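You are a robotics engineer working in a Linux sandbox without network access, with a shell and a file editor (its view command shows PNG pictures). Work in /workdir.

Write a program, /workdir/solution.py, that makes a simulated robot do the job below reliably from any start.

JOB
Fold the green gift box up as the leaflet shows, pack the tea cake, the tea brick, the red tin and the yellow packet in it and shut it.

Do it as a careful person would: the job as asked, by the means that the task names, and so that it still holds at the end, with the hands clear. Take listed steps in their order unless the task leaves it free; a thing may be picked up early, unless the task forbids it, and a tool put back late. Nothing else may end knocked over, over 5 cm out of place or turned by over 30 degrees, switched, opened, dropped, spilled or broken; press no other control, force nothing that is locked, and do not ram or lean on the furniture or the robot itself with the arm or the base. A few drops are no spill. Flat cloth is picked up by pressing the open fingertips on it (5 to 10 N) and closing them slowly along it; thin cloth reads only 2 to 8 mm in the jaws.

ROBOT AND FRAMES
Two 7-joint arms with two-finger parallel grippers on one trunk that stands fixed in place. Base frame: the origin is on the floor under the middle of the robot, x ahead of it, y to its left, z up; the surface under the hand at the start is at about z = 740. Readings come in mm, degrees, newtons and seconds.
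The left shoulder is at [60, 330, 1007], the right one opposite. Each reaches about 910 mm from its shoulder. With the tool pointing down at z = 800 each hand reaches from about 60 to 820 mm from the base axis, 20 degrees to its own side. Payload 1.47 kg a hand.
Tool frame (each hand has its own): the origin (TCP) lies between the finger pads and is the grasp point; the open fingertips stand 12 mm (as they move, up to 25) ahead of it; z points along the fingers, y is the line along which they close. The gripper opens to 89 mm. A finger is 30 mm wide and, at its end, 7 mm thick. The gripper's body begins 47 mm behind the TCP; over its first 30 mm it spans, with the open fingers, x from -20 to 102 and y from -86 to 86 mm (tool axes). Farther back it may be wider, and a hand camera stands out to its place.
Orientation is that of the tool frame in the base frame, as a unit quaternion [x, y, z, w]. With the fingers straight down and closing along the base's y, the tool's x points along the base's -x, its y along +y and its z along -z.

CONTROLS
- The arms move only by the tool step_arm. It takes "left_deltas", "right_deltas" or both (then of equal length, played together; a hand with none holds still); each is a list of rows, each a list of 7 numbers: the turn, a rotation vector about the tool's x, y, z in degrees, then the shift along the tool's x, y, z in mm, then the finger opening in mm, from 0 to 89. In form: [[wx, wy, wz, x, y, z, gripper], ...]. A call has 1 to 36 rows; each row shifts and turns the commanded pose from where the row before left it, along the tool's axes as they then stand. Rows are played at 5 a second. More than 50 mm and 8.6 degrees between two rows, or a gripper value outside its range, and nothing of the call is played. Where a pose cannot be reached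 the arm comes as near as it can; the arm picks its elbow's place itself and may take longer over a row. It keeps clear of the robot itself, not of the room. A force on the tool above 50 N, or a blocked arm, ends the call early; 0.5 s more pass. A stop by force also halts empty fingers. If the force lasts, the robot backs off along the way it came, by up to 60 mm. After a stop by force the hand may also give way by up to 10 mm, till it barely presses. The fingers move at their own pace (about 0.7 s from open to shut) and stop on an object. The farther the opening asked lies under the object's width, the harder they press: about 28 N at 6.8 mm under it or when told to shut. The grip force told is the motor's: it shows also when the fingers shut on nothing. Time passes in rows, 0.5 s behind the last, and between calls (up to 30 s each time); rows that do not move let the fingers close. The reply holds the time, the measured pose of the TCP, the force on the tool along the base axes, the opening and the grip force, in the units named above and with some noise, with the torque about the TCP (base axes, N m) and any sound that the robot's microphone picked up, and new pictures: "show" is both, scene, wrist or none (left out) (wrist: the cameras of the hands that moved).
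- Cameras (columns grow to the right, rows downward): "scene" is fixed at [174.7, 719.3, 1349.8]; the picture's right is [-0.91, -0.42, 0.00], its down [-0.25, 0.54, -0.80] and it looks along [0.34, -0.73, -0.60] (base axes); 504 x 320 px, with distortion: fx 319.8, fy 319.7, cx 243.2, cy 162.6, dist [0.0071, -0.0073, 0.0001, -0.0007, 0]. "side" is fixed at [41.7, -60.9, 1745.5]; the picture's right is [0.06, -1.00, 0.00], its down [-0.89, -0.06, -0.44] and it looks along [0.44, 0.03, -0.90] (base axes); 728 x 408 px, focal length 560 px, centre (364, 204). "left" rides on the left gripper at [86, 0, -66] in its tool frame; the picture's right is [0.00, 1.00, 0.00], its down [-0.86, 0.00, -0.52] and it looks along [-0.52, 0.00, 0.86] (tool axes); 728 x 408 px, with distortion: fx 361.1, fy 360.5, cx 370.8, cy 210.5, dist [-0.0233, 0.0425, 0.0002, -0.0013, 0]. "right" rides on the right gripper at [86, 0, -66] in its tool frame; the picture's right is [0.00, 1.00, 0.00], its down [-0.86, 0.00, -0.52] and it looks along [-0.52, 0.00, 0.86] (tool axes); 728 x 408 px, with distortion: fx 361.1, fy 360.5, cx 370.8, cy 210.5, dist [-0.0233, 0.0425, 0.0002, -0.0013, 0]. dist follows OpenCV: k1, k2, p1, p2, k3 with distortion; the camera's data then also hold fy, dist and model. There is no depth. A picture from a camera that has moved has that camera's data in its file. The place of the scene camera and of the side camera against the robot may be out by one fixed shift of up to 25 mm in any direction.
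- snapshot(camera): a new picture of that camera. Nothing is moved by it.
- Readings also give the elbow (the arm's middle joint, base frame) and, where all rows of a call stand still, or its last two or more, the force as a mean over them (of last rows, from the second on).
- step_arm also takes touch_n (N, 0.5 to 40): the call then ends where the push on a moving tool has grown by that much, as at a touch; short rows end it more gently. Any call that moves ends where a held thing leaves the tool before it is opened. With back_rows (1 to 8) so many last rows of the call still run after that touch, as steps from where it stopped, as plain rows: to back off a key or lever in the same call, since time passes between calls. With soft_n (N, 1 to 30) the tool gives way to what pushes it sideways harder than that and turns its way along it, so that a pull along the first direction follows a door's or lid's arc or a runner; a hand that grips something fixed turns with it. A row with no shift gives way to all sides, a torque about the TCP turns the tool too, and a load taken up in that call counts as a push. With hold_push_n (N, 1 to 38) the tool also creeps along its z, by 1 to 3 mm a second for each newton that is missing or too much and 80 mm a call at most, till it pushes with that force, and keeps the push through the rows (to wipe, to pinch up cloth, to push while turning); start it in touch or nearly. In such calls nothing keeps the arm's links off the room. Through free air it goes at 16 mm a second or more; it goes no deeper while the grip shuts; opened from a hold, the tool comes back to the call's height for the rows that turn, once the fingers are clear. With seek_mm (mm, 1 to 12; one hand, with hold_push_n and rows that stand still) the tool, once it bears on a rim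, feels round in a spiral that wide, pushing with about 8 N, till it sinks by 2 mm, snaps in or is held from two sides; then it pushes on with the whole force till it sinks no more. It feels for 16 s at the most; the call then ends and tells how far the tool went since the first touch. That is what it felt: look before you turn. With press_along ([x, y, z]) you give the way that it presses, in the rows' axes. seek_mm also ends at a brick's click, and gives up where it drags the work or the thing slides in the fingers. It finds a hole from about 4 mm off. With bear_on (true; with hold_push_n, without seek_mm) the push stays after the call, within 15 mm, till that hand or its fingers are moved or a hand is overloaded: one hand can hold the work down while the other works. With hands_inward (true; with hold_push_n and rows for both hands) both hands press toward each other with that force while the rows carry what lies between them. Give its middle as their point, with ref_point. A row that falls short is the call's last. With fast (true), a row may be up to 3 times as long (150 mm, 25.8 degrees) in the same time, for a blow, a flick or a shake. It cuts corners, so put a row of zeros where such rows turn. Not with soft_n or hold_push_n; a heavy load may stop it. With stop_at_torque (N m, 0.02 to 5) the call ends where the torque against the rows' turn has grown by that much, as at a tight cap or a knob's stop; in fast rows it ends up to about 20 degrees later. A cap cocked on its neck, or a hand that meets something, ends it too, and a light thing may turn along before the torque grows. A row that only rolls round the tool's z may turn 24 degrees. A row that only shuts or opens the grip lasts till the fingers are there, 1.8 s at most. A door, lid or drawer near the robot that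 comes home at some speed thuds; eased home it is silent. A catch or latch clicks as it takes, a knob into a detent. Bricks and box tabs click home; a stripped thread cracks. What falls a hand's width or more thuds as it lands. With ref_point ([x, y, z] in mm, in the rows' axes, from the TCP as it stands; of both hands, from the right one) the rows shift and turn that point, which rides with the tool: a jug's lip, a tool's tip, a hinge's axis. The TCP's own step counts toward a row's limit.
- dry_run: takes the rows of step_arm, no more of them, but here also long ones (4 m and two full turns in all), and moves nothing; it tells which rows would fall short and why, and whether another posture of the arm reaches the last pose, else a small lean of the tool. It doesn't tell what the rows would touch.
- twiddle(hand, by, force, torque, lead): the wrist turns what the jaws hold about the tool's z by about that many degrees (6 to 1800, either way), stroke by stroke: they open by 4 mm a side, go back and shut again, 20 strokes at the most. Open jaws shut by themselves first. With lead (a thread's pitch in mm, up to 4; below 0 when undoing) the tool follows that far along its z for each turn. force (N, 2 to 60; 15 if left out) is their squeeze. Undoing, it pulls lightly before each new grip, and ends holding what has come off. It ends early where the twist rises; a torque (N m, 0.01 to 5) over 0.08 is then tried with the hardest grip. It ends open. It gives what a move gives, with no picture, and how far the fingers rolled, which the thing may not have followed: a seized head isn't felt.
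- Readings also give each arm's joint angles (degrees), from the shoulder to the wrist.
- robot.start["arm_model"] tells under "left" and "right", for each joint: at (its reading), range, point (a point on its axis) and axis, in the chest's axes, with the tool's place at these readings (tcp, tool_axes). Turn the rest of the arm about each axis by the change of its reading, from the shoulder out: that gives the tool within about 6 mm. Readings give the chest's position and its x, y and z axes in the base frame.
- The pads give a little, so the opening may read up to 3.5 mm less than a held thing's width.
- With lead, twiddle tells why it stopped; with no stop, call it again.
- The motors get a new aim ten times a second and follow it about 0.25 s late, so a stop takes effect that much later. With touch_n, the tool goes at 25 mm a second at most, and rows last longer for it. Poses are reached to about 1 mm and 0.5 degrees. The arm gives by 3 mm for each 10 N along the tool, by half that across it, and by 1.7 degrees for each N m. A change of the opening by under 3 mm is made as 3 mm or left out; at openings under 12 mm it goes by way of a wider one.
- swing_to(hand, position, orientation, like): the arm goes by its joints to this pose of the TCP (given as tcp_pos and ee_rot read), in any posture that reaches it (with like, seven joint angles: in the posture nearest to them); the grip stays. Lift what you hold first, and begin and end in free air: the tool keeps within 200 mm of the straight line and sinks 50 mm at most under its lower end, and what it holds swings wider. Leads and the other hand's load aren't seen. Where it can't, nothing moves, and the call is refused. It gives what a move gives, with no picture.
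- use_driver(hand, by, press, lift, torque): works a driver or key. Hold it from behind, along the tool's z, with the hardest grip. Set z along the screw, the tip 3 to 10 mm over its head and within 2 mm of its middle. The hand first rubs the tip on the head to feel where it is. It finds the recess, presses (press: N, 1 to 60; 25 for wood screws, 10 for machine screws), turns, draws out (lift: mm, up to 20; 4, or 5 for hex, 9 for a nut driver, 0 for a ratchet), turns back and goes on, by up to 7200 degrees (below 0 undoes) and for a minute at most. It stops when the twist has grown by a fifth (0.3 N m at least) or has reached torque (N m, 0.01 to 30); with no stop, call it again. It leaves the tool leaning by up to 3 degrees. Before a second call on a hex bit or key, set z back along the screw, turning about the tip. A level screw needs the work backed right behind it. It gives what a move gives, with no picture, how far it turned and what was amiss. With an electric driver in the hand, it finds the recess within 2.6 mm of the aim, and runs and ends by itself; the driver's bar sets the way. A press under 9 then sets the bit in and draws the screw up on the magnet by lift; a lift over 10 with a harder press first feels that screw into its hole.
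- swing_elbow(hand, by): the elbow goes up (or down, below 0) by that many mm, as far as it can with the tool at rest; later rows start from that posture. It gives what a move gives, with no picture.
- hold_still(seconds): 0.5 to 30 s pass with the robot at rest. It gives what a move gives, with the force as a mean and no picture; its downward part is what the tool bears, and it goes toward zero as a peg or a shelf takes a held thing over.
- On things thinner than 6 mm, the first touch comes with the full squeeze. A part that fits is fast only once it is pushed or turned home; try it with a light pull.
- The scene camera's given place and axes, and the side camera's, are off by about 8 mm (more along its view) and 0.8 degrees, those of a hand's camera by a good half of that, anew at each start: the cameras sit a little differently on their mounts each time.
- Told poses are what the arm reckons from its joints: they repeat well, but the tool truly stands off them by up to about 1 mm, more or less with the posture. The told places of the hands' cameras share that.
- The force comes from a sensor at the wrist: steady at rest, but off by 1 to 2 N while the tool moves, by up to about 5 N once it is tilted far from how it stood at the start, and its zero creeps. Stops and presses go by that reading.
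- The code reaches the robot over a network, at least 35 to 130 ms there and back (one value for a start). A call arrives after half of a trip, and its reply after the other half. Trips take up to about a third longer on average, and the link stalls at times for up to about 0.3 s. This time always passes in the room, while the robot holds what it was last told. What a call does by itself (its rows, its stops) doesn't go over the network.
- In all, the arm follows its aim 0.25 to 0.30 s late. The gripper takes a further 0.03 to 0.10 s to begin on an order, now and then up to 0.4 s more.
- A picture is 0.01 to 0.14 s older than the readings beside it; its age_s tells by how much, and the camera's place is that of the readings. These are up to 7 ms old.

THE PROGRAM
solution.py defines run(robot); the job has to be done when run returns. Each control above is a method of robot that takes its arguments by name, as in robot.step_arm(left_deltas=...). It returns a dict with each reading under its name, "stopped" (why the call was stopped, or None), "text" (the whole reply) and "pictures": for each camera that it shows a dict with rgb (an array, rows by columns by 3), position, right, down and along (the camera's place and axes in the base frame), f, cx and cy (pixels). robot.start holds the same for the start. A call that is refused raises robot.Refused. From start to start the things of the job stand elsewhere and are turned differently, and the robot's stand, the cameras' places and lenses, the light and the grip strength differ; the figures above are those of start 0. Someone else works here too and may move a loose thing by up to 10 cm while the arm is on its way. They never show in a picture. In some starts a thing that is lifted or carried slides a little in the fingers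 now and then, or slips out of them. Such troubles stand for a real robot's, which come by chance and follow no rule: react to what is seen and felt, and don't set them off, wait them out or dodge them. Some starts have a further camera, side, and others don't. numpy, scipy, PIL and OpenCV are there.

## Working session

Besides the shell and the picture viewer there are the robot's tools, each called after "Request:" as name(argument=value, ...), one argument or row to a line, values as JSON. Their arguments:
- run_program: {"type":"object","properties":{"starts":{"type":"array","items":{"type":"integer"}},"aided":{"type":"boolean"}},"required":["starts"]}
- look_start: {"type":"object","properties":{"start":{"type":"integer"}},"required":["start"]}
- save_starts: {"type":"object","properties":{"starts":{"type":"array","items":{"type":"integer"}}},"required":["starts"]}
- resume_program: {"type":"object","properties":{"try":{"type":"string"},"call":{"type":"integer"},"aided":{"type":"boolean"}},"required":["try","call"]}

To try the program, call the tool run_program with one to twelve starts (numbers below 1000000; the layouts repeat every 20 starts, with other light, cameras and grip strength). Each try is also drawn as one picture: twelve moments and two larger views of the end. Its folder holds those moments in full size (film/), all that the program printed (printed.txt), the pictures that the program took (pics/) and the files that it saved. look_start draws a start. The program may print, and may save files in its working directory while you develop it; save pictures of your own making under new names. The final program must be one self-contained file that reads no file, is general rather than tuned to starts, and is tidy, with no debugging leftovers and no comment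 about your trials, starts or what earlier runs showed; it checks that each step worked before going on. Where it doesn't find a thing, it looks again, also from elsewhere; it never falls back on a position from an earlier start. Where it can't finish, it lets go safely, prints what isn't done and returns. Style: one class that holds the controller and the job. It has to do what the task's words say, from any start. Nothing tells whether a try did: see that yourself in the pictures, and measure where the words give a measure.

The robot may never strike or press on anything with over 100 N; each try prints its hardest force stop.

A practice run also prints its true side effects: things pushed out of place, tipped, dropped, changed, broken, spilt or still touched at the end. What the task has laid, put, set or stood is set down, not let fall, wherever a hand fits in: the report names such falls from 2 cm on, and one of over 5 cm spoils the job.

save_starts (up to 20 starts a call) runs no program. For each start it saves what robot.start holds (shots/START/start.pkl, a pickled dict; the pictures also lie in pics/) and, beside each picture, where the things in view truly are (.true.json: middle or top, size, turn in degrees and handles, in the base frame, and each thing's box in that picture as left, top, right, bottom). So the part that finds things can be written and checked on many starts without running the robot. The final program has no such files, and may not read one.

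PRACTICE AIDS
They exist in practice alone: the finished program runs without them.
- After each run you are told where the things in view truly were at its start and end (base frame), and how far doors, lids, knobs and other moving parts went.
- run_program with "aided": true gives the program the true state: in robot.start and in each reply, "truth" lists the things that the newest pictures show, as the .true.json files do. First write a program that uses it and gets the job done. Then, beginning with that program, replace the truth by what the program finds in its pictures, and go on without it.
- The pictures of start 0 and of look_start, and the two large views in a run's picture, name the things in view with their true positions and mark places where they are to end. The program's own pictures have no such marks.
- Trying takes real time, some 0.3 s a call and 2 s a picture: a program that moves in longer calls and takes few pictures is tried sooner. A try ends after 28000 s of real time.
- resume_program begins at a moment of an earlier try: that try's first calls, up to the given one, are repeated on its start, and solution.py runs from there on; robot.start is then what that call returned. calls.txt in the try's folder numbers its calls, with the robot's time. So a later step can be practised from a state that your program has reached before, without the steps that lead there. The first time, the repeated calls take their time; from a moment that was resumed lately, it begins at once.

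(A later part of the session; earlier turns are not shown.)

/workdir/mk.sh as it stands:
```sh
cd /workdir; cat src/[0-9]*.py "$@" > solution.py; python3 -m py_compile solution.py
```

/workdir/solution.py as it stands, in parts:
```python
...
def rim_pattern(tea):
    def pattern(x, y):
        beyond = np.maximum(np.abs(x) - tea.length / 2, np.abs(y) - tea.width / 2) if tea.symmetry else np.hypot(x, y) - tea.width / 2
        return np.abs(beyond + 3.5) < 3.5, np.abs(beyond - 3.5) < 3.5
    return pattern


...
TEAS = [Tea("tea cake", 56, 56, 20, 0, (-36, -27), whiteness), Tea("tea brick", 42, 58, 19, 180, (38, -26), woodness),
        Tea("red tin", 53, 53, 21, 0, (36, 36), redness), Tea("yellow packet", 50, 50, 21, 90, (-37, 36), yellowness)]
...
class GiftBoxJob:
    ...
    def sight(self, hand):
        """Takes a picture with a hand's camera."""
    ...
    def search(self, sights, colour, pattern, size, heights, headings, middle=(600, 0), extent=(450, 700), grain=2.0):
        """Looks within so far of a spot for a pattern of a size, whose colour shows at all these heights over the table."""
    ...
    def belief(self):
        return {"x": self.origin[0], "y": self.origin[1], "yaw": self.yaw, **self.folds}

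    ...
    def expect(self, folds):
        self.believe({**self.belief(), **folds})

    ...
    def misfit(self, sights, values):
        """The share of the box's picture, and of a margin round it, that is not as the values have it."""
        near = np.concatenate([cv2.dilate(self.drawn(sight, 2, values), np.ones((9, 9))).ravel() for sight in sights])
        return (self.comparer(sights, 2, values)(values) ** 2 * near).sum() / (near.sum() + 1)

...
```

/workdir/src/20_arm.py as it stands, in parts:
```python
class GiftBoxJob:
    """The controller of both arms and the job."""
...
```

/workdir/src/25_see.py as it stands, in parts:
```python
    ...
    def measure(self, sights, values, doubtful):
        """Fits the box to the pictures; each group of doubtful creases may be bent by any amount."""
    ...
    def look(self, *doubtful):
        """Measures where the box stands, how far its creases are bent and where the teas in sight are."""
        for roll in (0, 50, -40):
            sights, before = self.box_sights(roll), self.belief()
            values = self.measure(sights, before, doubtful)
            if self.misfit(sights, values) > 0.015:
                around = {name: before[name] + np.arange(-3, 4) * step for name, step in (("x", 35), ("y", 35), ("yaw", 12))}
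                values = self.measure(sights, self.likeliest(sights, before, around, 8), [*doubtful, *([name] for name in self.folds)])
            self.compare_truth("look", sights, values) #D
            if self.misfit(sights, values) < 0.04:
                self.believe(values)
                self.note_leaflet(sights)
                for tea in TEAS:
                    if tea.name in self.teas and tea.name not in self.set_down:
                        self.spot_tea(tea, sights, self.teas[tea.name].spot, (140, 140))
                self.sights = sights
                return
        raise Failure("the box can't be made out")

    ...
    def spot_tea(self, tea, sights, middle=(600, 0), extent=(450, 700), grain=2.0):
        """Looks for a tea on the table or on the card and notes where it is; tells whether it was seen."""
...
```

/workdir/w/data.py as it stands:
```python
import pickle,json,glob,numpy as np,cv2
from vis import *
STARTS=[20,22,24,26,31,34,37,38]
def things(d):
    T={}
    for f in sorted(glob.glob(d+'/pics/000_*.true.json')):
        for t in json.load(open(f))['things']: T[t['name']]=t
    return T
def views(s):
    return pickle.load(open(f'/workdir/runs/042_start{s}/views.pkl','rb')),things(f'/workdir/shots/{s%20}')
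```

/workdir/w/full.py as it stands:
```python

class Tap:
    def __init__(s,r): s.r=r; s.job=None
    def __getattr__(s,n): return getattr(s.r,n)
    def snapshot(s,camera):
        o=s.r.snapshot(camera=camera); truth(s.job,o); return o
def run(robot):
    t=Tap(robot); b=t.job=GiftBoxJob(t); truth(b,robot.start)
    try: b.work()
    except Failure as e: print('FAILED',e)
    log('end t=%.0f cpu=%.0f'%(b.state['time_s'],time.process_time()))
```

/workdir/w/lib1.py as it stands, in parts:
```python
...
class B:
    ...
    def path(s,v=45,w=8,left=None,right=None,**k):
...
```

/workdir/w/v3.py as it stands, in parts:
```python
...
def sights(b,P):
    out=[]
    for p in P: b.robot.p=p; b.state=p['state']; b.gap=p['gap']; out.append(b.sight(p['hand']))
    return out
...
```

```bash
        spin = Rotation.from_matrix(placed.axes @ down.axes.T).as_rotvec(degrees=True)[2]
        self.teas[tea.name] = Match(seen.score, self.to_base(spot)[:2], seen.heading + spin)

    def pack(self, tea):
        self.set_down.discard(tea.name)
        self.carry(tea, np.array([*tea.place, CARD]), WALL + 12, (Y, -Y))
        self.set_down.add(tea.name)

    def packed(self, tea):
        """Whether a tea was set down in the box and shows at its place there."""
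        return (tea.name in self.set_down and self.spot_tea(tea, self.sights, self.origin, (85, 85), 1.5)
                and np.linalg.norm(self.to_box([*self.teas[tea.name].spot, 0])[:2] - tea.place) < 14)
E
cat > src/60_job.py <<'E'

    # ---- the job

    def insist(self, goal, step, done, doubtful=()):
        """Does a step and looks at what came of it, till the pictures show that it is done."""
        for _ in range(4):
            if done():
                return
            log("==", goal, "t=%.0f" % self.state["time_s"], "cpu=%.0f" % time.process_time()) #D
            try:
                step()
            except Failure as trouble:
                print(f"Trouble: {trouble}.")
                self.back_off()
            self.look(*doubtful)
        if not done():
            raise Failure(f"could not {goal}")

    def folded(self, *creases):
        return all(self.folds[name] >= LEAST_FOLD[name] for name in creases)

    def fold(self, goal, step, creases, doubtful=None):
        def with_room():
            self.insist("make room", self.make_room, self.has_room)
            step()

        self.insist(goal, with_room, lambda: self.folded(*creases), doubtful or [[name] for name in creases])

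    def back_off(self):
        for hand in HANDS:
            if self.pose(hand).tip[2] < 150:
                self.let_go(hand)

    def turn_ears(self, end, name):
        self.fold(f"turn the {name} ears in", lambda: self.fold_ears(end), [f"right {name} ear", f"left {name} ear"])

    def work(self):
        if self.leaflet is None: #D
            self.survey() #D
        for flap in SIDES:
            if self.folds["right back ear"] < 30: #D
              self.fold(f"raise the {flap.name}", lambda: self.raise_flap(flap), [flap.name])
        self.turn_ears(1, "back")
        self.turn_ears(-1, "front")
        self.fold("roll the front wall over", self.fold_front, ["front"], [["front", "top", "inner"], ["right side"], ["left side"]])
        for flap in (*WINGS, TUCK):
            self.fold(f"raise the lid's {flap.name}", lambda: self.raise_flap(flap), [flap.name])
        self.turn_ears(1, "back")
        for tea in TEAS:
            self.insist(f"pack the {tea.name}", lambda: self.pack(tea), lambda: self.packed(tea))
        self.insist("shut the lid", self.shut, lambda: self.folded("back", "lid"), [["back", "lid"]])
E
python3 - <<'E'
def sub(f,a,b):
    s=open('/workdir/src/'+f).read(); assert s.count(a)>=1,(f,a); open('/workdir/src/'+f,'w').write(s.replace(a,b,1))
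sub('25_see.py','''                        self.spot_tea(tea, sights, self.teas[tea.name].spot, (140, 140))
                return sights
''','''                        self.spot_tea(tea, sights, self.teas[tea.name].spot, (140, 140))
                self.sights = sights
                return
''')
sub('20_arm.py','self.teas, self.set_down = {}, set()','self.teas, self.set_down, self.sights = {}, set(), []')
sub('50_shut.py','''self.best_plan([[outside._replace(tip=outside.tip + 70 * Z + 30 * Y), outside, *over]], [hand])''','''self.best_plan([(0, [outside._replace(tip=outside.tip + 70 * Z + 30 * Y), outside, *over])], [hand])''')
sub('50_shut.py','seconds=30','seconds=10')
E
sh mk.sh w/full.py && cat w/v3.py | head -50
```

```text
import sys; sys.path.insert(0,'/workdir')
from solution import *
from data import *
np.set_printoptions(precision=1,suppress=True,linewidth=220)
class R:
    def __init__(s,st): s.start=pickle.load(open(f'/workdir/shots/{st%20}/start.pkl','rb'))
    def snapshot(s,camera): return {'pictures':{camera:s.p}}
def sights(b,P):
    out=[]
    for p in P: b.robot.p=p; b.state=p['state']; b.gap=p['gap']; out.append(b.sight(p['hand']))
    return out
if __name__=='__main__':
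  res={}
  for s in STARTS:
    P,T=views(s); b=GiftBoxJob(R(s)); V=sights(b,P); t=T['green gift box']; t0=time.time()
    m=b.search(V[:2],greenness,blank_pattern,380,3,range(0,360,5),grain=5)
    c=[]
    for flip in (0,180):
        spot=m.spot+(flip>0)*136*(turn(Z,m.heading)@Y)[:2]
        v=b.fitted(V[:2],{**b.belief(),'x':spot[0],'y':spot[1],'yaw':m.heading+flip},{'x':99,'y':99,'yaw':20},(8,4)); c.append((b.misfit(V[:2],v),v))
    print(s,'blank %.2f'%m.score,m.spot-t['centre'][:2],wrap(m.heading-t['yaw']),'%.3f %.3f'%(c[0][0],c[1][0]),'%.1fs'%(time.time()-t0),end=' ')
    b.believe(min(c,key=lambda e:e[0])[1])
    for h in HANDS:
        W=[v for v in V if v.hand==h]
        v=b.fitted(W,{**b.belief(),**dict.fromkeys(range(6),0)},{'x':99,'y':99,'yaw':20,0:5,1:5,2:7,3:.5,4:.5,5:.5},(8,4,2,1))
        b.mounts[h]=np.array([v[i] for i in range(6)]); print(h[0],np.array([v['x'],v['y'],v['yaw']-t['yaw']])-[*t['centre'][:2],0],b.mounts[h][:3],end=' ')
    b.believe(b.fitted(V[-2:],b.belief(),{'x':99,'y':99,'yaw':20},(8,4,2,1))); print('misfit %.3f'%b.misfit(V[-2:],b.belief()),'%.1fs'%(time.time()-t0))
    res[s]=(b.mounts,b.belief()); t0=time.time()
    m=b.search(V,whiteness,leaflet_pattern,290,3,range(-40,41,2),(750,0),(400,600),4); print('   leaflet %.2f'%m.score,m.spot,m.heading,end=' ')
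    for tea in TEAS:
        t=T[tea.name]; m=b.search(V,tea.colour,tea.pattern,52,tea.height,range(0,2*tea.symmetry,12) or [0])
        print('|',tea.name[-4:],'%.2f'%m.score,m.spot-t['centre'][:2],round(wrap(m.heading-t['yaw'],tea.symmetry)) if tea.symmetry else '',end='')
    print(' %.1fs'%(time.time()-t0))
  pickle.dump(res,open('cal2.pkl','wb'))
```

```bash
cd /workdir && python3 - <<'E'
def sub(f,a,b):
    s=open('/workdir/src/'+f).read(); assert s.count(a)>=1,(f,a); open('/workdir/src/'+f,'w').write(s.replace(a,b,1))
sub('20_arm.py','self.teas, self.set_down, self.sights = {}, set(), []','self.teas, self.set_down, self.sights = {}, {}, []')
sub('40_pack.py','self.set_down.discard(tea.name)','self.set_down[tea.name] = False')
sub('40_pack.py','self.set_down.add(tea.name)','self.set_down[tea.name] = True')
sub('40_pack.py','return (tea.name in self.set_down and','return (self.set_down.get(tea.name) and')
sub('25_see.py','tea.name not in self.set_down:','not self.set_down.get(tea.name):')
sub('25_see.py','if self.misfit(sights, values) < 0.04:','if self.misfit(sights, values) < 0.06:')
sub('60_job.py','for tea in TEAS:','for tea in TEAS * 2:')
E
sh mk.sh w/full.py; cat > w/ld.py <<'E'
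import sys; sys.path.insert(0,'/workdir')
import solution as S, json, glob, pickle, re, ast, numpy as np, time
from PIL import Image
np.set_printoptions(precision=1,suppress=True,linewidth=220)
class R:
    def __init__(s,st): s.start=pickle.load(open(f'/workdir/shots/{st%20}/start.pkl','rb'))
    def snapshot(s,camera): return {'pictures':{camera:s.p}}
def job(run,mounts=None):
    d=glob.glob(f'/workdir/runs/{run}*')[0]; st=int(d.split('start')[1]); b=S.GiftBoxJob(R(st)); b.dir=d
    b.spheres=lambda *a:(np.zeros((1,0,3)),np.zeros(0))
    m=re.search(r'^survey (\S+) (\S+) .*(\{.*\})',open(d+'/printed.txt').read(),re.M)
    if m: b.table=float(m[1]); b.mounts=eval(m[3],{'array':np.array})
    else: b.table,b.mounts=mounts
    fs=[f for f in sorted(glob.glob(d+'/pics/*.png')) if '000_' not in f]
    for h in S.HANDS: load(b,int([f for f in fs if h in f][0].split('/')[-1].split('_')[0]))
    return b
def load(b,n):
    f=[f for f in glob.glob(b.dir+'/pics/%03d_*.png'%n) if 'left' in f or 'right' in f][0]
    p=json.load(open(f[:-4]+'.json')); p['rgb']=np.array(Image.open(f).convert('RGB')); b.robot.p=p
    return b.sight(f.split('_')[-1][:-4])
def short(v): return ' '.join(f"{''.join(w[0] for w in n.split()) if ' ' in n else n}={x:.1f}" for n,x in v.items() if abs(x)>.5)
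def things(st):
    T={}
    for f in sorted(glob.glob(f'/workdir/shots/{st%20}/pics/000_*.true.json')):
        for t in json.load(open(f))['things']: T[t['name']]=t
    return T
E
cat > w/t1.py <<'E'
from ld import *
b=job('043')
base={"right back ear":87,"left back ear":93,"front": 90, "top": 80, "inner": 98, "right side": 89, "left side": 89, "right front ear": 90, "left front ear": 90}
for ns,xy in (((307,308),(536,-7,-159)),((345,346),(550,-18,-158)),((382,383),(563,-23,-157)),((401,402),(573,-28,-156))):
    V=[load(b,n) for n in ns]; b.expect({**base,'x':xy[0],'y':xy[1],'yaw':xy[2]}); t=time.time()
    v=b.measure(V,b.belief(),[["front", "top", "inner"], ["right side"], ["left side"]])
    print(short(v),'%.4f'%b.misfit(V,v),'%.1fs'%(time.time()-t))
T=things(44); V=[load(b,45)]
for tea in S.TEAS[3:]:
    b.tr=T; b.spot_tea(tea,V,np.array([506,-266.]),(90,90),1)
V=[load(b,n) for n in (6,7,11,15,20,24)]
for tea in S.TEAS: t=time.time(); b.spot_tea(tea,V); print(time.time()-t)
V=[load(b,n) for n in (40,41)]
for tea in S.TEAS: t=time.time(); b.spot_tea(tea,V,b.teas[tea.name].spot,(140,140)); print(time.time()-t)
E
cd w && python3 t1.py
```

```text
x=543.5 y=-22.4 yaw=-158.9 front=57.3 top=44.2 inner=106.2 rs=139.9 ls=69.2 rfe=90.0 lfe=87.9 rbe=87.0 lbe=94.2 0.0009 17.1s
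x=556.0 y=-27.6 yaw=-158.0 front=61.8 top=62.2 inner=85.5 rs=134.6 ls=69.7 rfe=90.0 lfe=88.1 rbe=87.0 lbe=93.9 0.0008 14.5s
x=565.5 y=-30.9 yaw=-156.7 front=61.2 top=10.6 inner=29.5 rs=65.9 ls=66.2 rfe=86.8 lfe=90.0 rbe=85.7 lbe=92.6 0.0008 13.6s
x=572.6 y=-28.1 yaw=-155.9 front=60.6 top=11.1 inner=29.1 rs=64.7 ls=78.2 rfe=86.5 lfe=88.8 rbe=85.6 lbe=93.4 0.0007 14.6s
  yellow packet 0.65 [0. 1.] 0
  tea cake 0.44 [  440. -1099.] 
1.3264601230621338
  tea brick 0.32 [-1. -3.] -3
11.122485637664795
  red tin 0.69 [1. 0.] 
0.9866223335266113
  yellow packet 0.70 [ 0. -2.] 0
2.8683788776397705
  tea cake 0.38 [  326. -1097.] 
0.033574581146240234
  tea brick 0.53 [ 117. -115.] -3
  tea brick 0.26 [-15.  -3.] 1
0.9292593002319336
  red tin 0.81 [1. 2.] 
0.04443931579589844
  yellow packet 0.65 [ 0. -2.] 0
0.23781895637512207
```

```bash
cd /workdir/w && cat > t2.py <<'E'
from ld import *
import v3, data
from solution import *
cal=pickle.load(open('cal2.pkl','rb'))
def row(b,V,T,tea,colour,pattern,heights,period):
    c=np.array(T[tea.name]['centre'][:2])
    m=b.search(V,colour,pattern,48,heights,np.arange(0,period,8),c,(70,70))
    return '%.2f/%2.0f'%(m.score,np.linalg.norm(m.spot-c))
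for s in data.STARTS:
    P,T=data.views(s); b=GiftBoxJob(v3.R(s)); V=v3.sights(b,P); b.mounts=cal[s][0]
    for nm,W in (('all',V[:6]),('look',V[-2:])):
        o=[]
        for tea in (TEAS[0],TEAS[2],TEAS[3]):
            o.append(' '.join(row(b,W,T,tea,tea.colour,rim_pattern(tea),h,tea.symmetry or 1) for h in ([tea.height],[tea.height-5],[10,tea.height],[3,tea.height])))
        o.append(row(b,W,T,TEAS[1],ink,brick_pattern,[19],360))
        print(s,nm[0],' | '.join(o))
E
python3 t2.py
```

```text
20 a 0.73/ 3 0.77/ 0 0.52/ 2 0.39/ 2 | 0.63/ 2 0.58/ 0 0.73/ 0 0.81/ 2 | 0.54/ 2 0.50/ 4 0.66/ 2 0.82/ 2 | 0.43/ 2
20 l 0.71/ 2 0.79/ 2 0.48/ 2 0.37/10 | 0.58/ 4 0.57/12 0.61/ 4 0.69/ 4 | 0.51/32 0.50/24 0.47/ 6 0.54/ 3 | 0.23/15
22 a 0.79/ 3 0.81/ 2 0.56/ 2 0.42/ 2 | 0.65/ 2 0.59/ 2 0.71/ 2 0.80/ 2 | 0.52/ 4 0.43/ 6 0.55/ 3 0.64/ 2 | 0.41/ 0
22 l 0.67/ 2 0.85/ 3 0.45/ 4 0.37/ 4 | 0.75/ 4 0.57/10 0.81/ 4 0.84/ 4 | 0.50/ 6 0.49/ 7 0.52/ 4 0.64/ 3 | 0.40/ 2
24 a 0.74/ 4 0.79/ 0 0.59/ 2 0.43/ 3 | 0.49/ 4 0.39/10 0.54/ 4 0.67/ 2 | 0.50/ 4 0.43/ 6 0.58/ 3 0.70/ 0 | 0.35/ 3
24 l 0.74/10 0.76/ 4 0.41/ 8 0.31/ 9 | 0.67/ 3 0.54/10 0.79/ 2 0.83/ 4 | 0.80/ 2 0.74/ 2 0.81/ 2 0.85/ 2 | 0.34/ 3
26 a 0.82/ 2 0.85/ 2 0.67/ 2 0.53/ 2 | 0.60/ 2 0.51/ 2 0.66/ 2 0.74/ 2 | 0.65/ 0 0.58/ 0 0.69/ 0 0.77/ 2 | 0.36/ 3
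26 l 0.81/ 6 0.83/ 2 0.38/10 0.34/ 4 | 0.69/ 3 0.55/10 0.77/ 4 0.83/ 4 | 0.49/ 4 0.48/13 0.49/ 4 0.61/ 2 | 0.42/ 2
31 a 0.71/ 3 0.83/ 0 0.62/ 0 0.48/ 2 | 0.50/ 4 0.42/12 0.54/ 4 0.69/ 3 | 0.59/ 3 0.55/ 6 0.66/ 0 0.74/ 2 | 0.47/ 0
31 l 0.82/ 6 0.83/ 2 0.41/ 7 0.36/ 6 | 0.62/ 4 0.56/ 7 0.75/ 3 0.85/ 3 | 0.37/84 0.34/17 0.38/10 0.38/ 4 | 0.38/ 3
34 a 0.85/ 3 0.81/ 3 0.72/ 2 0.62/ 0 | 0.50/ 3 0.39/ 4 0.57/ 2 0.71/ 2 | 0.46/ 6 0.41/ 6 0.49/ 4 0.58/ 2 | 0.38/ 2
34 l 0.78/ 8 0.78/ 2 0.43/ 6 0.36/ 6 | 0.59/ 3 0.51/ 7 0.67/ 2 0.83/ 3 | 0.44/ 9 0.44/16 0.43/10 0.48/ 2 | 0.41/ 2
37 a 0.81/ 4 0.86/ 0 0.65/ 2 0.51/ 2 | 0.66/ 0 0.59/ 2 0.75/ 0 0.83/ 2 | 0.61/ 3 0.52/ 2 0.62/ 3 0.73/ 0 | 0.36/ 3
37 l 0.68/ 4 0.82/ 2 0.54/ 3 0.43/ 4 | 0.72/ 2 0.60/10 0.78/ 2 0.77/ 2 | 0.64/24 0.62/18 0.63/10 0.69/ 0 | 0.42/ 3
38 a 0.79/ 4 0.82/ 2 0.66/ 0 0.47/ 0 | 0.51/ 3 0.42/ 7 0.56/ 2 0.72/ 3 | 0.47/ 7 0.40/12 0.48/ 6 0.57/ 4 | 0.32/ 4
38 l 0.72/ 6 0.71/ 3 0.55/ 2 0.37/ 4 | 0.59/ 3 0.54/ 6 0.69/ 2 0.81/ 2 | 0.46/ 7 0.44/11 0.47/ 7 0.56/ 6 | 0.28/ 2
```

```bash
cd /workdir && ls -la . src w && wc -l src/* && cat mk.sh && cat w/full.py
```

```text
.:
total 124
drwxr-xr-x 10 agent agent  4096 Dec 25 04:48 .
drwxr-xr-x 22 root  root   4096 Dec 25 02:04 ..
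drwxr-xr-x  2 agent agent  4096 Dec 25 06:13 __pycache__
drwxr-xr-x  5 agent agent  4096 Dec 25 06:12 bak
-rw-r--r--  1 agent agent    85 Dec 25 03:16 mk.sh
drwxr-xr-x  2 agent agent  4096 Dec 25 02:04 pics
drwxr-xr-x 53 agent agent  4096 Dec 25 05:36 runs
drwxr-xr-x 22 agent agent  4096 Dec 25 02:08 shots
-rw-r--r--  1 agent agent 78092 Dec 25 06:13 solution.py
drwxr-xr-x  2 agent agent  4096 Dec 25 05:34 src
drwxr-xr-x  3 agent agent  4096 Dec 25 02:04 start0
drwxr-xr-x  2 agent agent  4096 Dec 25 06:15 w

src:
total 108
drwxr-xr-x  2 agent agent  4096 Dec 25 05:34 .
drwxr-xr-x 10 agent agent  4096 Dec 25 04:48 ..
-rw-r--r--  1 agent agent  1868 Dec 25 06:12 00_head.py
-rw-r--r--  1 agent agent  2677 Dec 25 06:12 05_dev.py
-rw-r--r--  1 agent agent  1228 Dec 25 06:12 10_const.py
-rw-r--r--  1 agent agent  4913 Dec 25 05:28 12_model.py
-rw-r--r--  1 agent agent 20253 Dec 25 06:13 20_arm.py
-rw-r--r--  1 agent agent 10045 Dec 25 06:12 24_vision.py
-rw-r--r--  1 agent agent  7653 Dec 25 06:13 25_see.py
-rw-r--r--  1 agent agent  6188 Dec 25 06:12 28_hold.py
-rw-r--r--  1 agent agent 10096 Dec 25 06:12 30_fold.py
-rw-r--r--  1 agent agent  5024 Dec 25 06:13 40_pack.py
-rw-r--r--  1 agent agent  4068 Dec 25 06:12 50_shut.py
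-rw-r--r--  1 agent agent  2138 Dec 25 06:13 60_job.py
-rw-r--r--  1 agent agent  1538 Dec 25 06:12 90_dev.py

w:
total 25356
drwxr-xr-x  2 agent agent     4096 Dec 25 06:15 .
drwxr-xr-x 10 agent agent     4096 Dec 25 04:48 ..
-rw-r--r--  1 agent agent  1160883 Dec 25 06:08 a.png
-rw-r--r--  1 agent agent 11576274 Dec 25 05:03 avg.pkl
-rw-r--r--  1 agent agent  1284133 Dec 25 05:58 b.png
-rw-r--r--  1 agent agent   840740 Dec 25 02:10 c.png
-rw-r--r--  1 agent agent     1402 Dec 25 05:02 cal.pkl
-rw-r--r--  1 agent agent     3396 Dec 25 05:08 cal2.pkl
-rw-r--r--  1 agent agent      371 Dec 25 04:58 data.py
-rw-r--r--  1 agent agent      811 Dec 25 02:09 e1.py
-rw-r--r--  1 agent agent     1453 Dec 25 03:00 e10.py
-rw-r--r--  1 agent agent     3352 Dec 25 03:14 e11.py
-rw-r--r--  1 agent agent      376 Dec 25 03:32 e12.py
-rw-r--r--  1 agent agent     1436 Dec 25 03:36 e13.py
-rw-r--r--  1 agent agent      621 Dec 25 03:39 e14.py
-rw-r--r--  1 agent agent      273 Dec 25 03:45 e15.py
-rw-r--r--  1 agent agent      124 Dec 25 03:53 e16.py
-rw-r--r--  1 agent agent     1030 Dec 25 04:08 e17.py
-rw-r--r--  1 agent agent      663 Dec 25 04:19 e18.py
-rw-r--r--  1 agent agent      220 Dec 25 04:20 e19.py
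-rw-r--r--  1 agent agent     1032 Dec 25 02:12 e2.py
-rw-r--r--  1 agent agent      326 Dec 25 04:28 e20.py
-rw-r--r--  1 agent agent      712 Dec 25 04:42 e21.py
-rw-r--r--  1 agent agent      659 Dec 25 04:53 e22.py
-rw-r--r--  1 agent agent      926 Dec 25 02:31 e3.py
-rw-r--r--  1 agent agent     1039 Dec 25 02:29 e4.py
-rw-r--r--  1 agent agent     2382 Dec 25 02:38 e5.py
-rw-r--r--  1 agent agent     1329 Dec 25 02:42 e6.py
-rw-r--r--  1 agent agent     2412 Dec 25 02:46 e7.py
-rw-r--r--  1 agent agent     2556 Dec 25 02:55 e8.py
-rw-r--r--  1 agent agent     3447 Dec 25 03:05 e9.py
-rw-r--r--  1 agent agent     1302 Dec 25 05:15 edges.pkl
-rw-r--r--  1 agent agent     2126 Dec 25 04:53 fake.py
-rw-r--r--  1 agent agent     1781 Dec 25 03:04 fitc.py
-rw-r--r--  1 agent agent      403 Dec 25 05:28 full.py
-rw-r--r--  1 agent agent     1244 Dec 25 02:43 kin0.py
-rw-r--r--  1 agent agent     1471 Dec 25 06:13 ld.py
-rw-r--r--  1 agent agent     1302 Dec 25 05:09 leaflets.pkl
-rw-r--r--  1 agent agent  1853347 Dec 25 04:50 lefts.png
-rw-r--r--  1 agent agent     1936 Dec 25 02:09 lib0.py
-rw-r--r--  1 agent agent     4726 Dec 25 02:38 lib1.py
-rw-r--r--  1 agent agent      642 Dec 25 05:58 mont.py
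-rw-r--r--  1 agent agent      285 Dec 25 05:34 o1.txt
-rw-r--r--  1 agent agent      407 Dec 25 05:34 o2.txt
-rw-r--r--  1 agent agent     2287 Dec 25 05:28 r1.py
-rw-r--r--  1 agent agent      612 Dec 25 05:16 r2.py
-rw-r--r--  1 agent agent     1124 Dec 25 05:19 r3.py
-rw-r--r--  1 agent agent  1865028 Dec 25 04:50 rights.png
-rw-r--r--  1 agent agent  2863523 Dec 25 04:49 scenes.png
-rw-r--r--  1 agent agent  4280866 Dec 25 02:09 sides.png
-rw-r--r--  1 agent agent      932 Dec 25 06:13 t1.py
-rw-r--r--  1 agent agent      801 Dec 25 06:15 t2.py
-rw-r--r--  1 agent agent     2865 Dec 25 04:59 v1.py
-rw-r--r--  1 agent agent     1506 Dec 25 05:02 v2.py
-rw-r--r--  1 agent agent     2139 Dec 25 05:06 v3.py
-rw-r--r--  1 agent agent      963 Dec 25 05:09 v4.py
-rw-r--r--  1 agent agent      968 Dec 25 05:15 v5.py
-rw-r--r--  1 agent agent     5365 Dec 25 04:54 views.pkl
-rw-r--r--  1 agent agent     1013 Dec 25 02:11 vis.py
   60 src/00_head.py
   22 src/05_dev.py
   16 src/10_const.py
  111 src/12_model.py
  335 src/20_arm.py
  153 src/24_vision.py
  135 src/25_see.py
  102 src/28_hold.py
  158 src/30_fold.py
   79 src/40_pack.py
   63 src/50_shut.py
   51 src/60_job.py
   18 src/90_dev.py
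 1303 total
cd /workdir; cat src/[0-9]*.py "$@" > solution.py; python3 -m py_compile solution.py

class Tap:
    def __init__(s,r): s.r=r; s.job=None
    def __getattr__(s,n): return getattr(s.r,n)
    def snapshot(s,camera):
        o=s.r.snapshot(camera=camera); truth(s.job,o); return o
def run(robot):
    t=Tap(robot); b=t.job=GiftBoxJob(t); truth(b,robot.start)
    try: b.work()
    except Failure as e: print('FAILED',e)
    log('end t=%.0f cpu=%.0f'%(b.state['time_s'],time.process_time()))
```

```bash
cd /workdir && cat src/00_head* src/05_dev* src/10_const* src/12_model*
```

```text
"""Folds the green gift box, packs the four teas in it and shuts it.

Box frame: origin on the table under the middle of the box's floor, y toward the lid, z up.
Lengths are in mm, angles in degrees, forces in N.
"""
import re
from collections import namedtuple
from itertools import product

import cv2
import numpy as np
from scipy.spatial.distance import cdist
from scipy.spatial.transform import Rotation

X, Y, Z = np.eye(3)
HANDS = ("left", "right")
OTHER = {"left": "right", "right": "left"}

# A way point: the place of the fingertips' middle, the tool's axes and the opening.
Pose = namedtuple("Pose", "tip axes gap")
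# How an arm can work through way points: the first of them, their widest opening and the joint angles above and at them.
Plan = namedtuple("Plan", "merit hand flipped start gap trail")
# A panel on a level crease: a point on the crease, the way it points while flat, its length and how far to bend it.
Flap = namedtuple("Flap", "name crease out length overfold")


class Failure(Exception):
    """A step that could not be done."""


def sind(angle):
    return np.sin(np.radians(angle))


def cosd(angle):
    return np.cos(np.radians(angle))


def unit(vector):
    return np.asarray(vector, float) / np.linalg.norm(vector)


def turn(axis, angle):
    return Rotation.from_rotvec(unit(axis) * np.radians(angle)).as_matrix()


def wrap(angle, period=360):
    return (angle + period / 2) % period - period / 2


def aim(along, camera_side):
    """Tool axes with the fingers along one direction and the camera toward another."""
    z = unit(along)
    x = unit(camera_side - z * (camera_side @ z))
    return np.column_stack([x, np.cross(z, x), z])


def tip_lead(gap):
    """How far the fingertips stand ahead of the TCP at an opening."""
    return float(np.interp(gap, [0, 15, 30, 50, 70, 89], [24.1, 24.8, 24.6, 22.6, 18.6, 12.2]))
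import pickle, time
ARM={'left': {'at': [39.02, -17.59, -15.07, 122.69, -4.7, 74.37, -154.1], 'range': [[-175.0, 175.0], [-116.0, 118.0], [-175.0, 175.0], [-3.0, 181.0], [-175.0, 175.0], [-95.0, 178.0], [-175.0, 175.0]], 'point': [[60.0, 330.0, 0.0], [60.0, 330.0, 0.0], [-8.8, 385.8, 279.3], [37.3, 365.9, 294.6], [355.6, 218.5, 276.8], [355.6, 218.5, 276.8], [424.0, 185.4, 179.8]], 'axis': [[0.0, 0.0, -1.0], [0.6296, 0.7769, 0.0], [0.2348, -0.1903, -0.9532], [0.4154, 0.9062, -0.0786], [-0.8664, 0.4205, 0.2692], [0.4367, 0.8996, 0.0003], [-0.0003, -0.0002, 1.0]], 'slides': [False, False, False, False, False, False, False], 'tcp': [424.0, 185.4, 30.0], 'tool_axes': [[-1.0, -0.0001, -0.0003], [-0.0001, 1.0, 0.0002], [0.0003, 0.0002, -1.0]]}, 'right': {'at': [85.84, -22.77, -51.11, 115.88, -17.88, 79.39, -139.61], 'range': [[-175.0, 175.0], [-116.0, 118.0], [-175.0, 175.0], [-3.0, 181.0], [-175.0, 175.0], [-95.0, 178.0], [-175.0, 175.0]], 'point': [[60.0, -330.0, 0.0], [60.0, -330.0, 0.0], [51.8, -443.1, 270.2], [94.7, -415.8, 282.9], [376.8, -206.9, 292.5], [376.8, -206.9, 292.5], [434.8, -157.6, 195.5]], 'axis': [[0.0, 0.0, 1.0], [-0.9974, 0.0726, 0.0], [-0.0281, -0.3861, 0.922], [-0.5741, 0.7614, 0.3013], [0.7486, 0.6371, -0.1838], [-0.6482, 0.7615, -0.0005], [0.0006, -0.0002, -1.0]], 'slides': [False, False, False, False, False, False, False], 'tcp': [434.8, -157.7, 45.7], 'tool_axes': [[-1.0, -0.0004, -0.0006], [-0.0004, 1.0, -0.0002], [0.0006, -0.0002, -1.0]]}}
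np.set_printoptions(precision=1,suppress=True,linewidth=200)
def log(*a,**k): print(*a,**k)
DEEP=True; TEAS_LOG=True
SH={'front wall':'front','wall top':'top','inner wall':'inner','back wall':'back','lid':'lid','lid flap':'tuck','right lid wing':'right wing','left lid wing':'left wing',**{n:n for n in ('right front ear','left front ear','right back ear','left back ear','right side','left side')}}
def truth(job,o,setbox=False):
    a={}
    for t in o.get('truth',[]):
        n=t['name'].replace('green gift box ','')
        if n in SH: a[SH[n]]=t['now']
        elif n=='green gift box':
            a['box']=(*t['centre'],t['yaw'],t['tilt'])
            if setbox: job.expect({'x':t['centre'][0],'y':t['centre'][1],'yaw':t['yaw']})
        elif 'centre' in t: job.__dict__.setdefault('tr',{})[n]=t
    job.__dict__.setdefault('ang',{}).update(a); return a
def see(job,msg='',cams=('side',),setbox=False,quiet=False):
    a={}
    for c in cams: a.update(truth(job,job.robot.snapshot(camera=c if c in job.robot.start.get('pictures',{}) else 'scene'),setbox))
    if not quiet: print('SEE',msg,' '.join(f'{k}={v}' for k,v in sorted(a.items()) if k=='box' or abs(v)>.9))
    return a

# Balls that cover a hand, its camera and its wrist: x, y, z in the tool frame and the radius.
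HAND_BALLS = [(0, -22, -78, 35), (0, 22, -78, 35), (0, 0, -115, 44), (-40, 0, -105, 27), (95, 0, -82, 26),
              (62, 0, -118, 16), (0, 0, -155, 44), (0, 0, -195, 48), (0, 0, -245, 54)]
LEAFLET_WIDTH, LEAFLET_HEIGHT, LEAFLET_LEAN = 420.0, 265.0, 28.0

CARD, WALL, LID = 3.0, 50.0, 153.0
# A crease springs back to about three fifths of the angle that it was bent to.
SIDES = [Flap("right side", np.array([86.5, 0, 1.5]), X, 47.5, 156), Flap("left side", np.array([-86.5, 0, 1.5]), -X, 47.5, 156)]
WINGS = [Flap("right wing", np.array([82, 219, 1.5]), X, 39, 140), Flap("left wing", np.array([-82, 219, 1.5]), -X, 39, 140)]
TUCK = Flap("tuck", np.array([0, 281.5, 1.5]), Y, 40, 140)
FRONT = Flap("front", np.array([0, -81.6, 1.5]), -Y, 100, 90)
INNER = Flap("inner", np.array([0, -135, 2]), -Y, 46.5, 180)
EAR_OVERFOLD = 152
# How far each crease has to stay bent for the next steps to work.
LEAST_FOLD = {"right side": 79, "left side": 79, "right back ear": 85, "left back ear": 85, "right front ear": 78, "left front ear": 78,
              "front": 82, "right wing": 73, "left wing": 73, "tuck": 73, "back": 82, "lid": 82}

def mirrored(half):
    """The outline of a panel that is symmetric in x, from its right half."""
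    return half + [(-x, y) for x, y in half[::-1]]


def both_sides(name, parent, outline):
    return {"right " + name: (parent.format("right"), outline),
            "left " + name: (parent.format("left"), [(-x, y) for x, y in outline[::-1]])}


# The flat blank: each panel's parent and outline. Its crease runs from the first corner to the last, the panel to the right.
PANELS = {"floor": (None, mirrored([(86.5, -81.6), (86.5, 81.6)])),
          "front": ("floor", mirrored([(-89, -81.6), (-89, -128.7)])),
          "top": ("front", mirrored([(-85, -128.7), (-84.5, -135.4)])),
          "inner": ("top", mirrored([(-84.5, -135.4), (-81.5, -181.5), (-66, -181.5), (-63, -184.5), (-33, -184.5), (-30, -181.5)])),
          "back": ("floor", mirrored([(87.3, 81.6), (87.3, 128.5)])),
          "lid": ("back", mirrored([(83, 128.5), (83, 281.5)])),
          "tuck": ("lid", mirrored([(78, 281.5), (66, 322)])),
          **both_sides("side", "floor", [(86.5, -78.2), (134.2, -78.2), (134.2, 78.2), (86.5, 78.2)]),
          **both_sides("front ear", "{} side", [(90.5, -78.2), (90.5, -138.8), (122.3, -138.8), (132.4, -119.5), (132.4, -78.2)]),
          **both_sides("back ear", "{} side", [(132.4, 78.2), (132.4, 112.5), (122.5, 132.8), (90.5, 132.8), (90.5, 78.2)]),
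          **both_sides("wing", "lid", [(82, 135.8), (91, 137.5), (105, 149.5), (113.5, 162), (121.5, 178.5), (121.5, 261.2), (82, 276.5)])}
WOOD = np.array([160, 115, 62])  # Pictures are balanced so that the table has this colour.

# A hand camera's picture, free of distortion: its colours, where they are not hidden, and the camera's lens, place and axes.
Sight = namedtuple("Sight", "hand rgb clear lens place axes")
# Where a pattern matches best (base frame), and how well on a scale up to 1.
Match = namedtuple("Match", "score spot heading")


def ramp(value, low, high):
    return np.clip((value - low) / (high - low), 0, 1)


def shares(rgb):
    return np.moveaxis(rgb / (rgb.sum(axis=-1, keepdims=True) + 10), -1, 0)


def greenness(rgb):
    red, green, _ = shares(rgb)
    return ramp(green - red, -0.095, 0.08)


def redness(rgb):
    red, green, blue = shares(rgb)
    return ramp(red - 2 * green + blue, 0, 0.08)


def yellowness(rgb):
    _, green, blue = shares(rgb)
    return ramp(green - blue, 0.18, 0.22) * (1 - greenness(rgb))


def whiteness(rgb):
    return ramp(shares(rgb)[2], 0.22, 0.25) * ramp(greenness(rgb), 0.9, 0.6) * (1 - redness(rgb)) * ramp(rgb[..., 1], 70, 100)


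def woodness(rgb):
    return ramp(np.abs(shares(rgb) - shares(WOOD)[:, None, None]).max(axis=0), 0.055, 0.035)


def ink(rgb):
    """Dark marks on a ground of the table's colour."""
    ground = cv2.morphologyEx(rgb, cv2.MORPH_CLOSE, np.ones((13, 13)))
    return ramp(1 - rgb[..., 0] / (ground[..., 0] + 1), 0.06, 0.35) * cv2.erode(woodness(ground), np.ones((5, 5)))


def spans(x, y, length, width, grown=0.0):
    return (np.abs(x) < length / 2 + grown) & (np.abs(y) < width / 2 + grown)


# Patterns tell, at places in a thing's own frame, where a colour should be and where it should not.

def blank_pattern(x, y):
    inside = spans(x, y + 3, 268, 272) | spans(x, y - 218, 242, 100) | spans(x, y - 50, 166, 466) | spans(x, y - 300, 144, 42)
    return inside, spans(x, y - 68, 268, 506, 25) & ~inside


def leaflet_pattern(x, y):
    """The white margin along the leaflet's foot; x points to its back."""
    inside = spans(x - 10, y, 20, LEAFLET_WIDTH)
    return inside, spans(x + 5, y, 50, LEAFLET_WIDTH + 120) & ~inside


def edge_pattern(x, y):
    """The table's front edge."""
    return spans(x - 12, y, 24, 1000), spans(x + 12, y, 24, 1000)


def rim_pattern(tea):
    def pattern(x, y):
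        beyond = np.maximum(np.abs(x) - tea.length / 2, np.abs(y) - tea.width / 2) if tea.symmetry else np.hypot(x, y) - tea.width / 2
        return np.abs(beyond + 3.5) < 3.5, np.abs(beyond - 3.5) < 3.5
    return pattern


def brick_pattern(x, y):
    """The brick has the table's colour: what shows there are its emblem, its lettering and its shaded rim."""
    marks = (np.hypot(x / 8, (y - 4) / 4.5) < 1) | spans(x, y + 9.5, 36, 5) | (spans(x, y, 58, 42, 1.5) & ~spans(x, y, 58, 42))
    return marks, spans(x, y, 58, 42) & ~marks


# A tea: its size (the width goes between the fingers), by what turn it is the same (0: any), its place in the box, its colour.
Tea = namedtuple("Tea", "name width length height symmetry place colour")
TEAS = [Tea("tea cake", 56, 56, 20, 0, (-36, -27), whiteness), Tea("tea brick", 42, 58, 19, 180, (38, -26), woodness),
        Tea("red tin", 53, 53, 21, 0, (36, 36), redness), Tea("yellow packet", 50, 50, 21, 90, (-37, 36), yellowness)]

OVERVIEWS = [(420, 270), (600, 380), (330, 440)]
PLACE_DOUBT = {"x": 100, "y": 100, "yaw": 20}
MOUNT_DOUBT = dict(enumerate([5, 5, 7, 0.5, 0.5, 0.5]))
```

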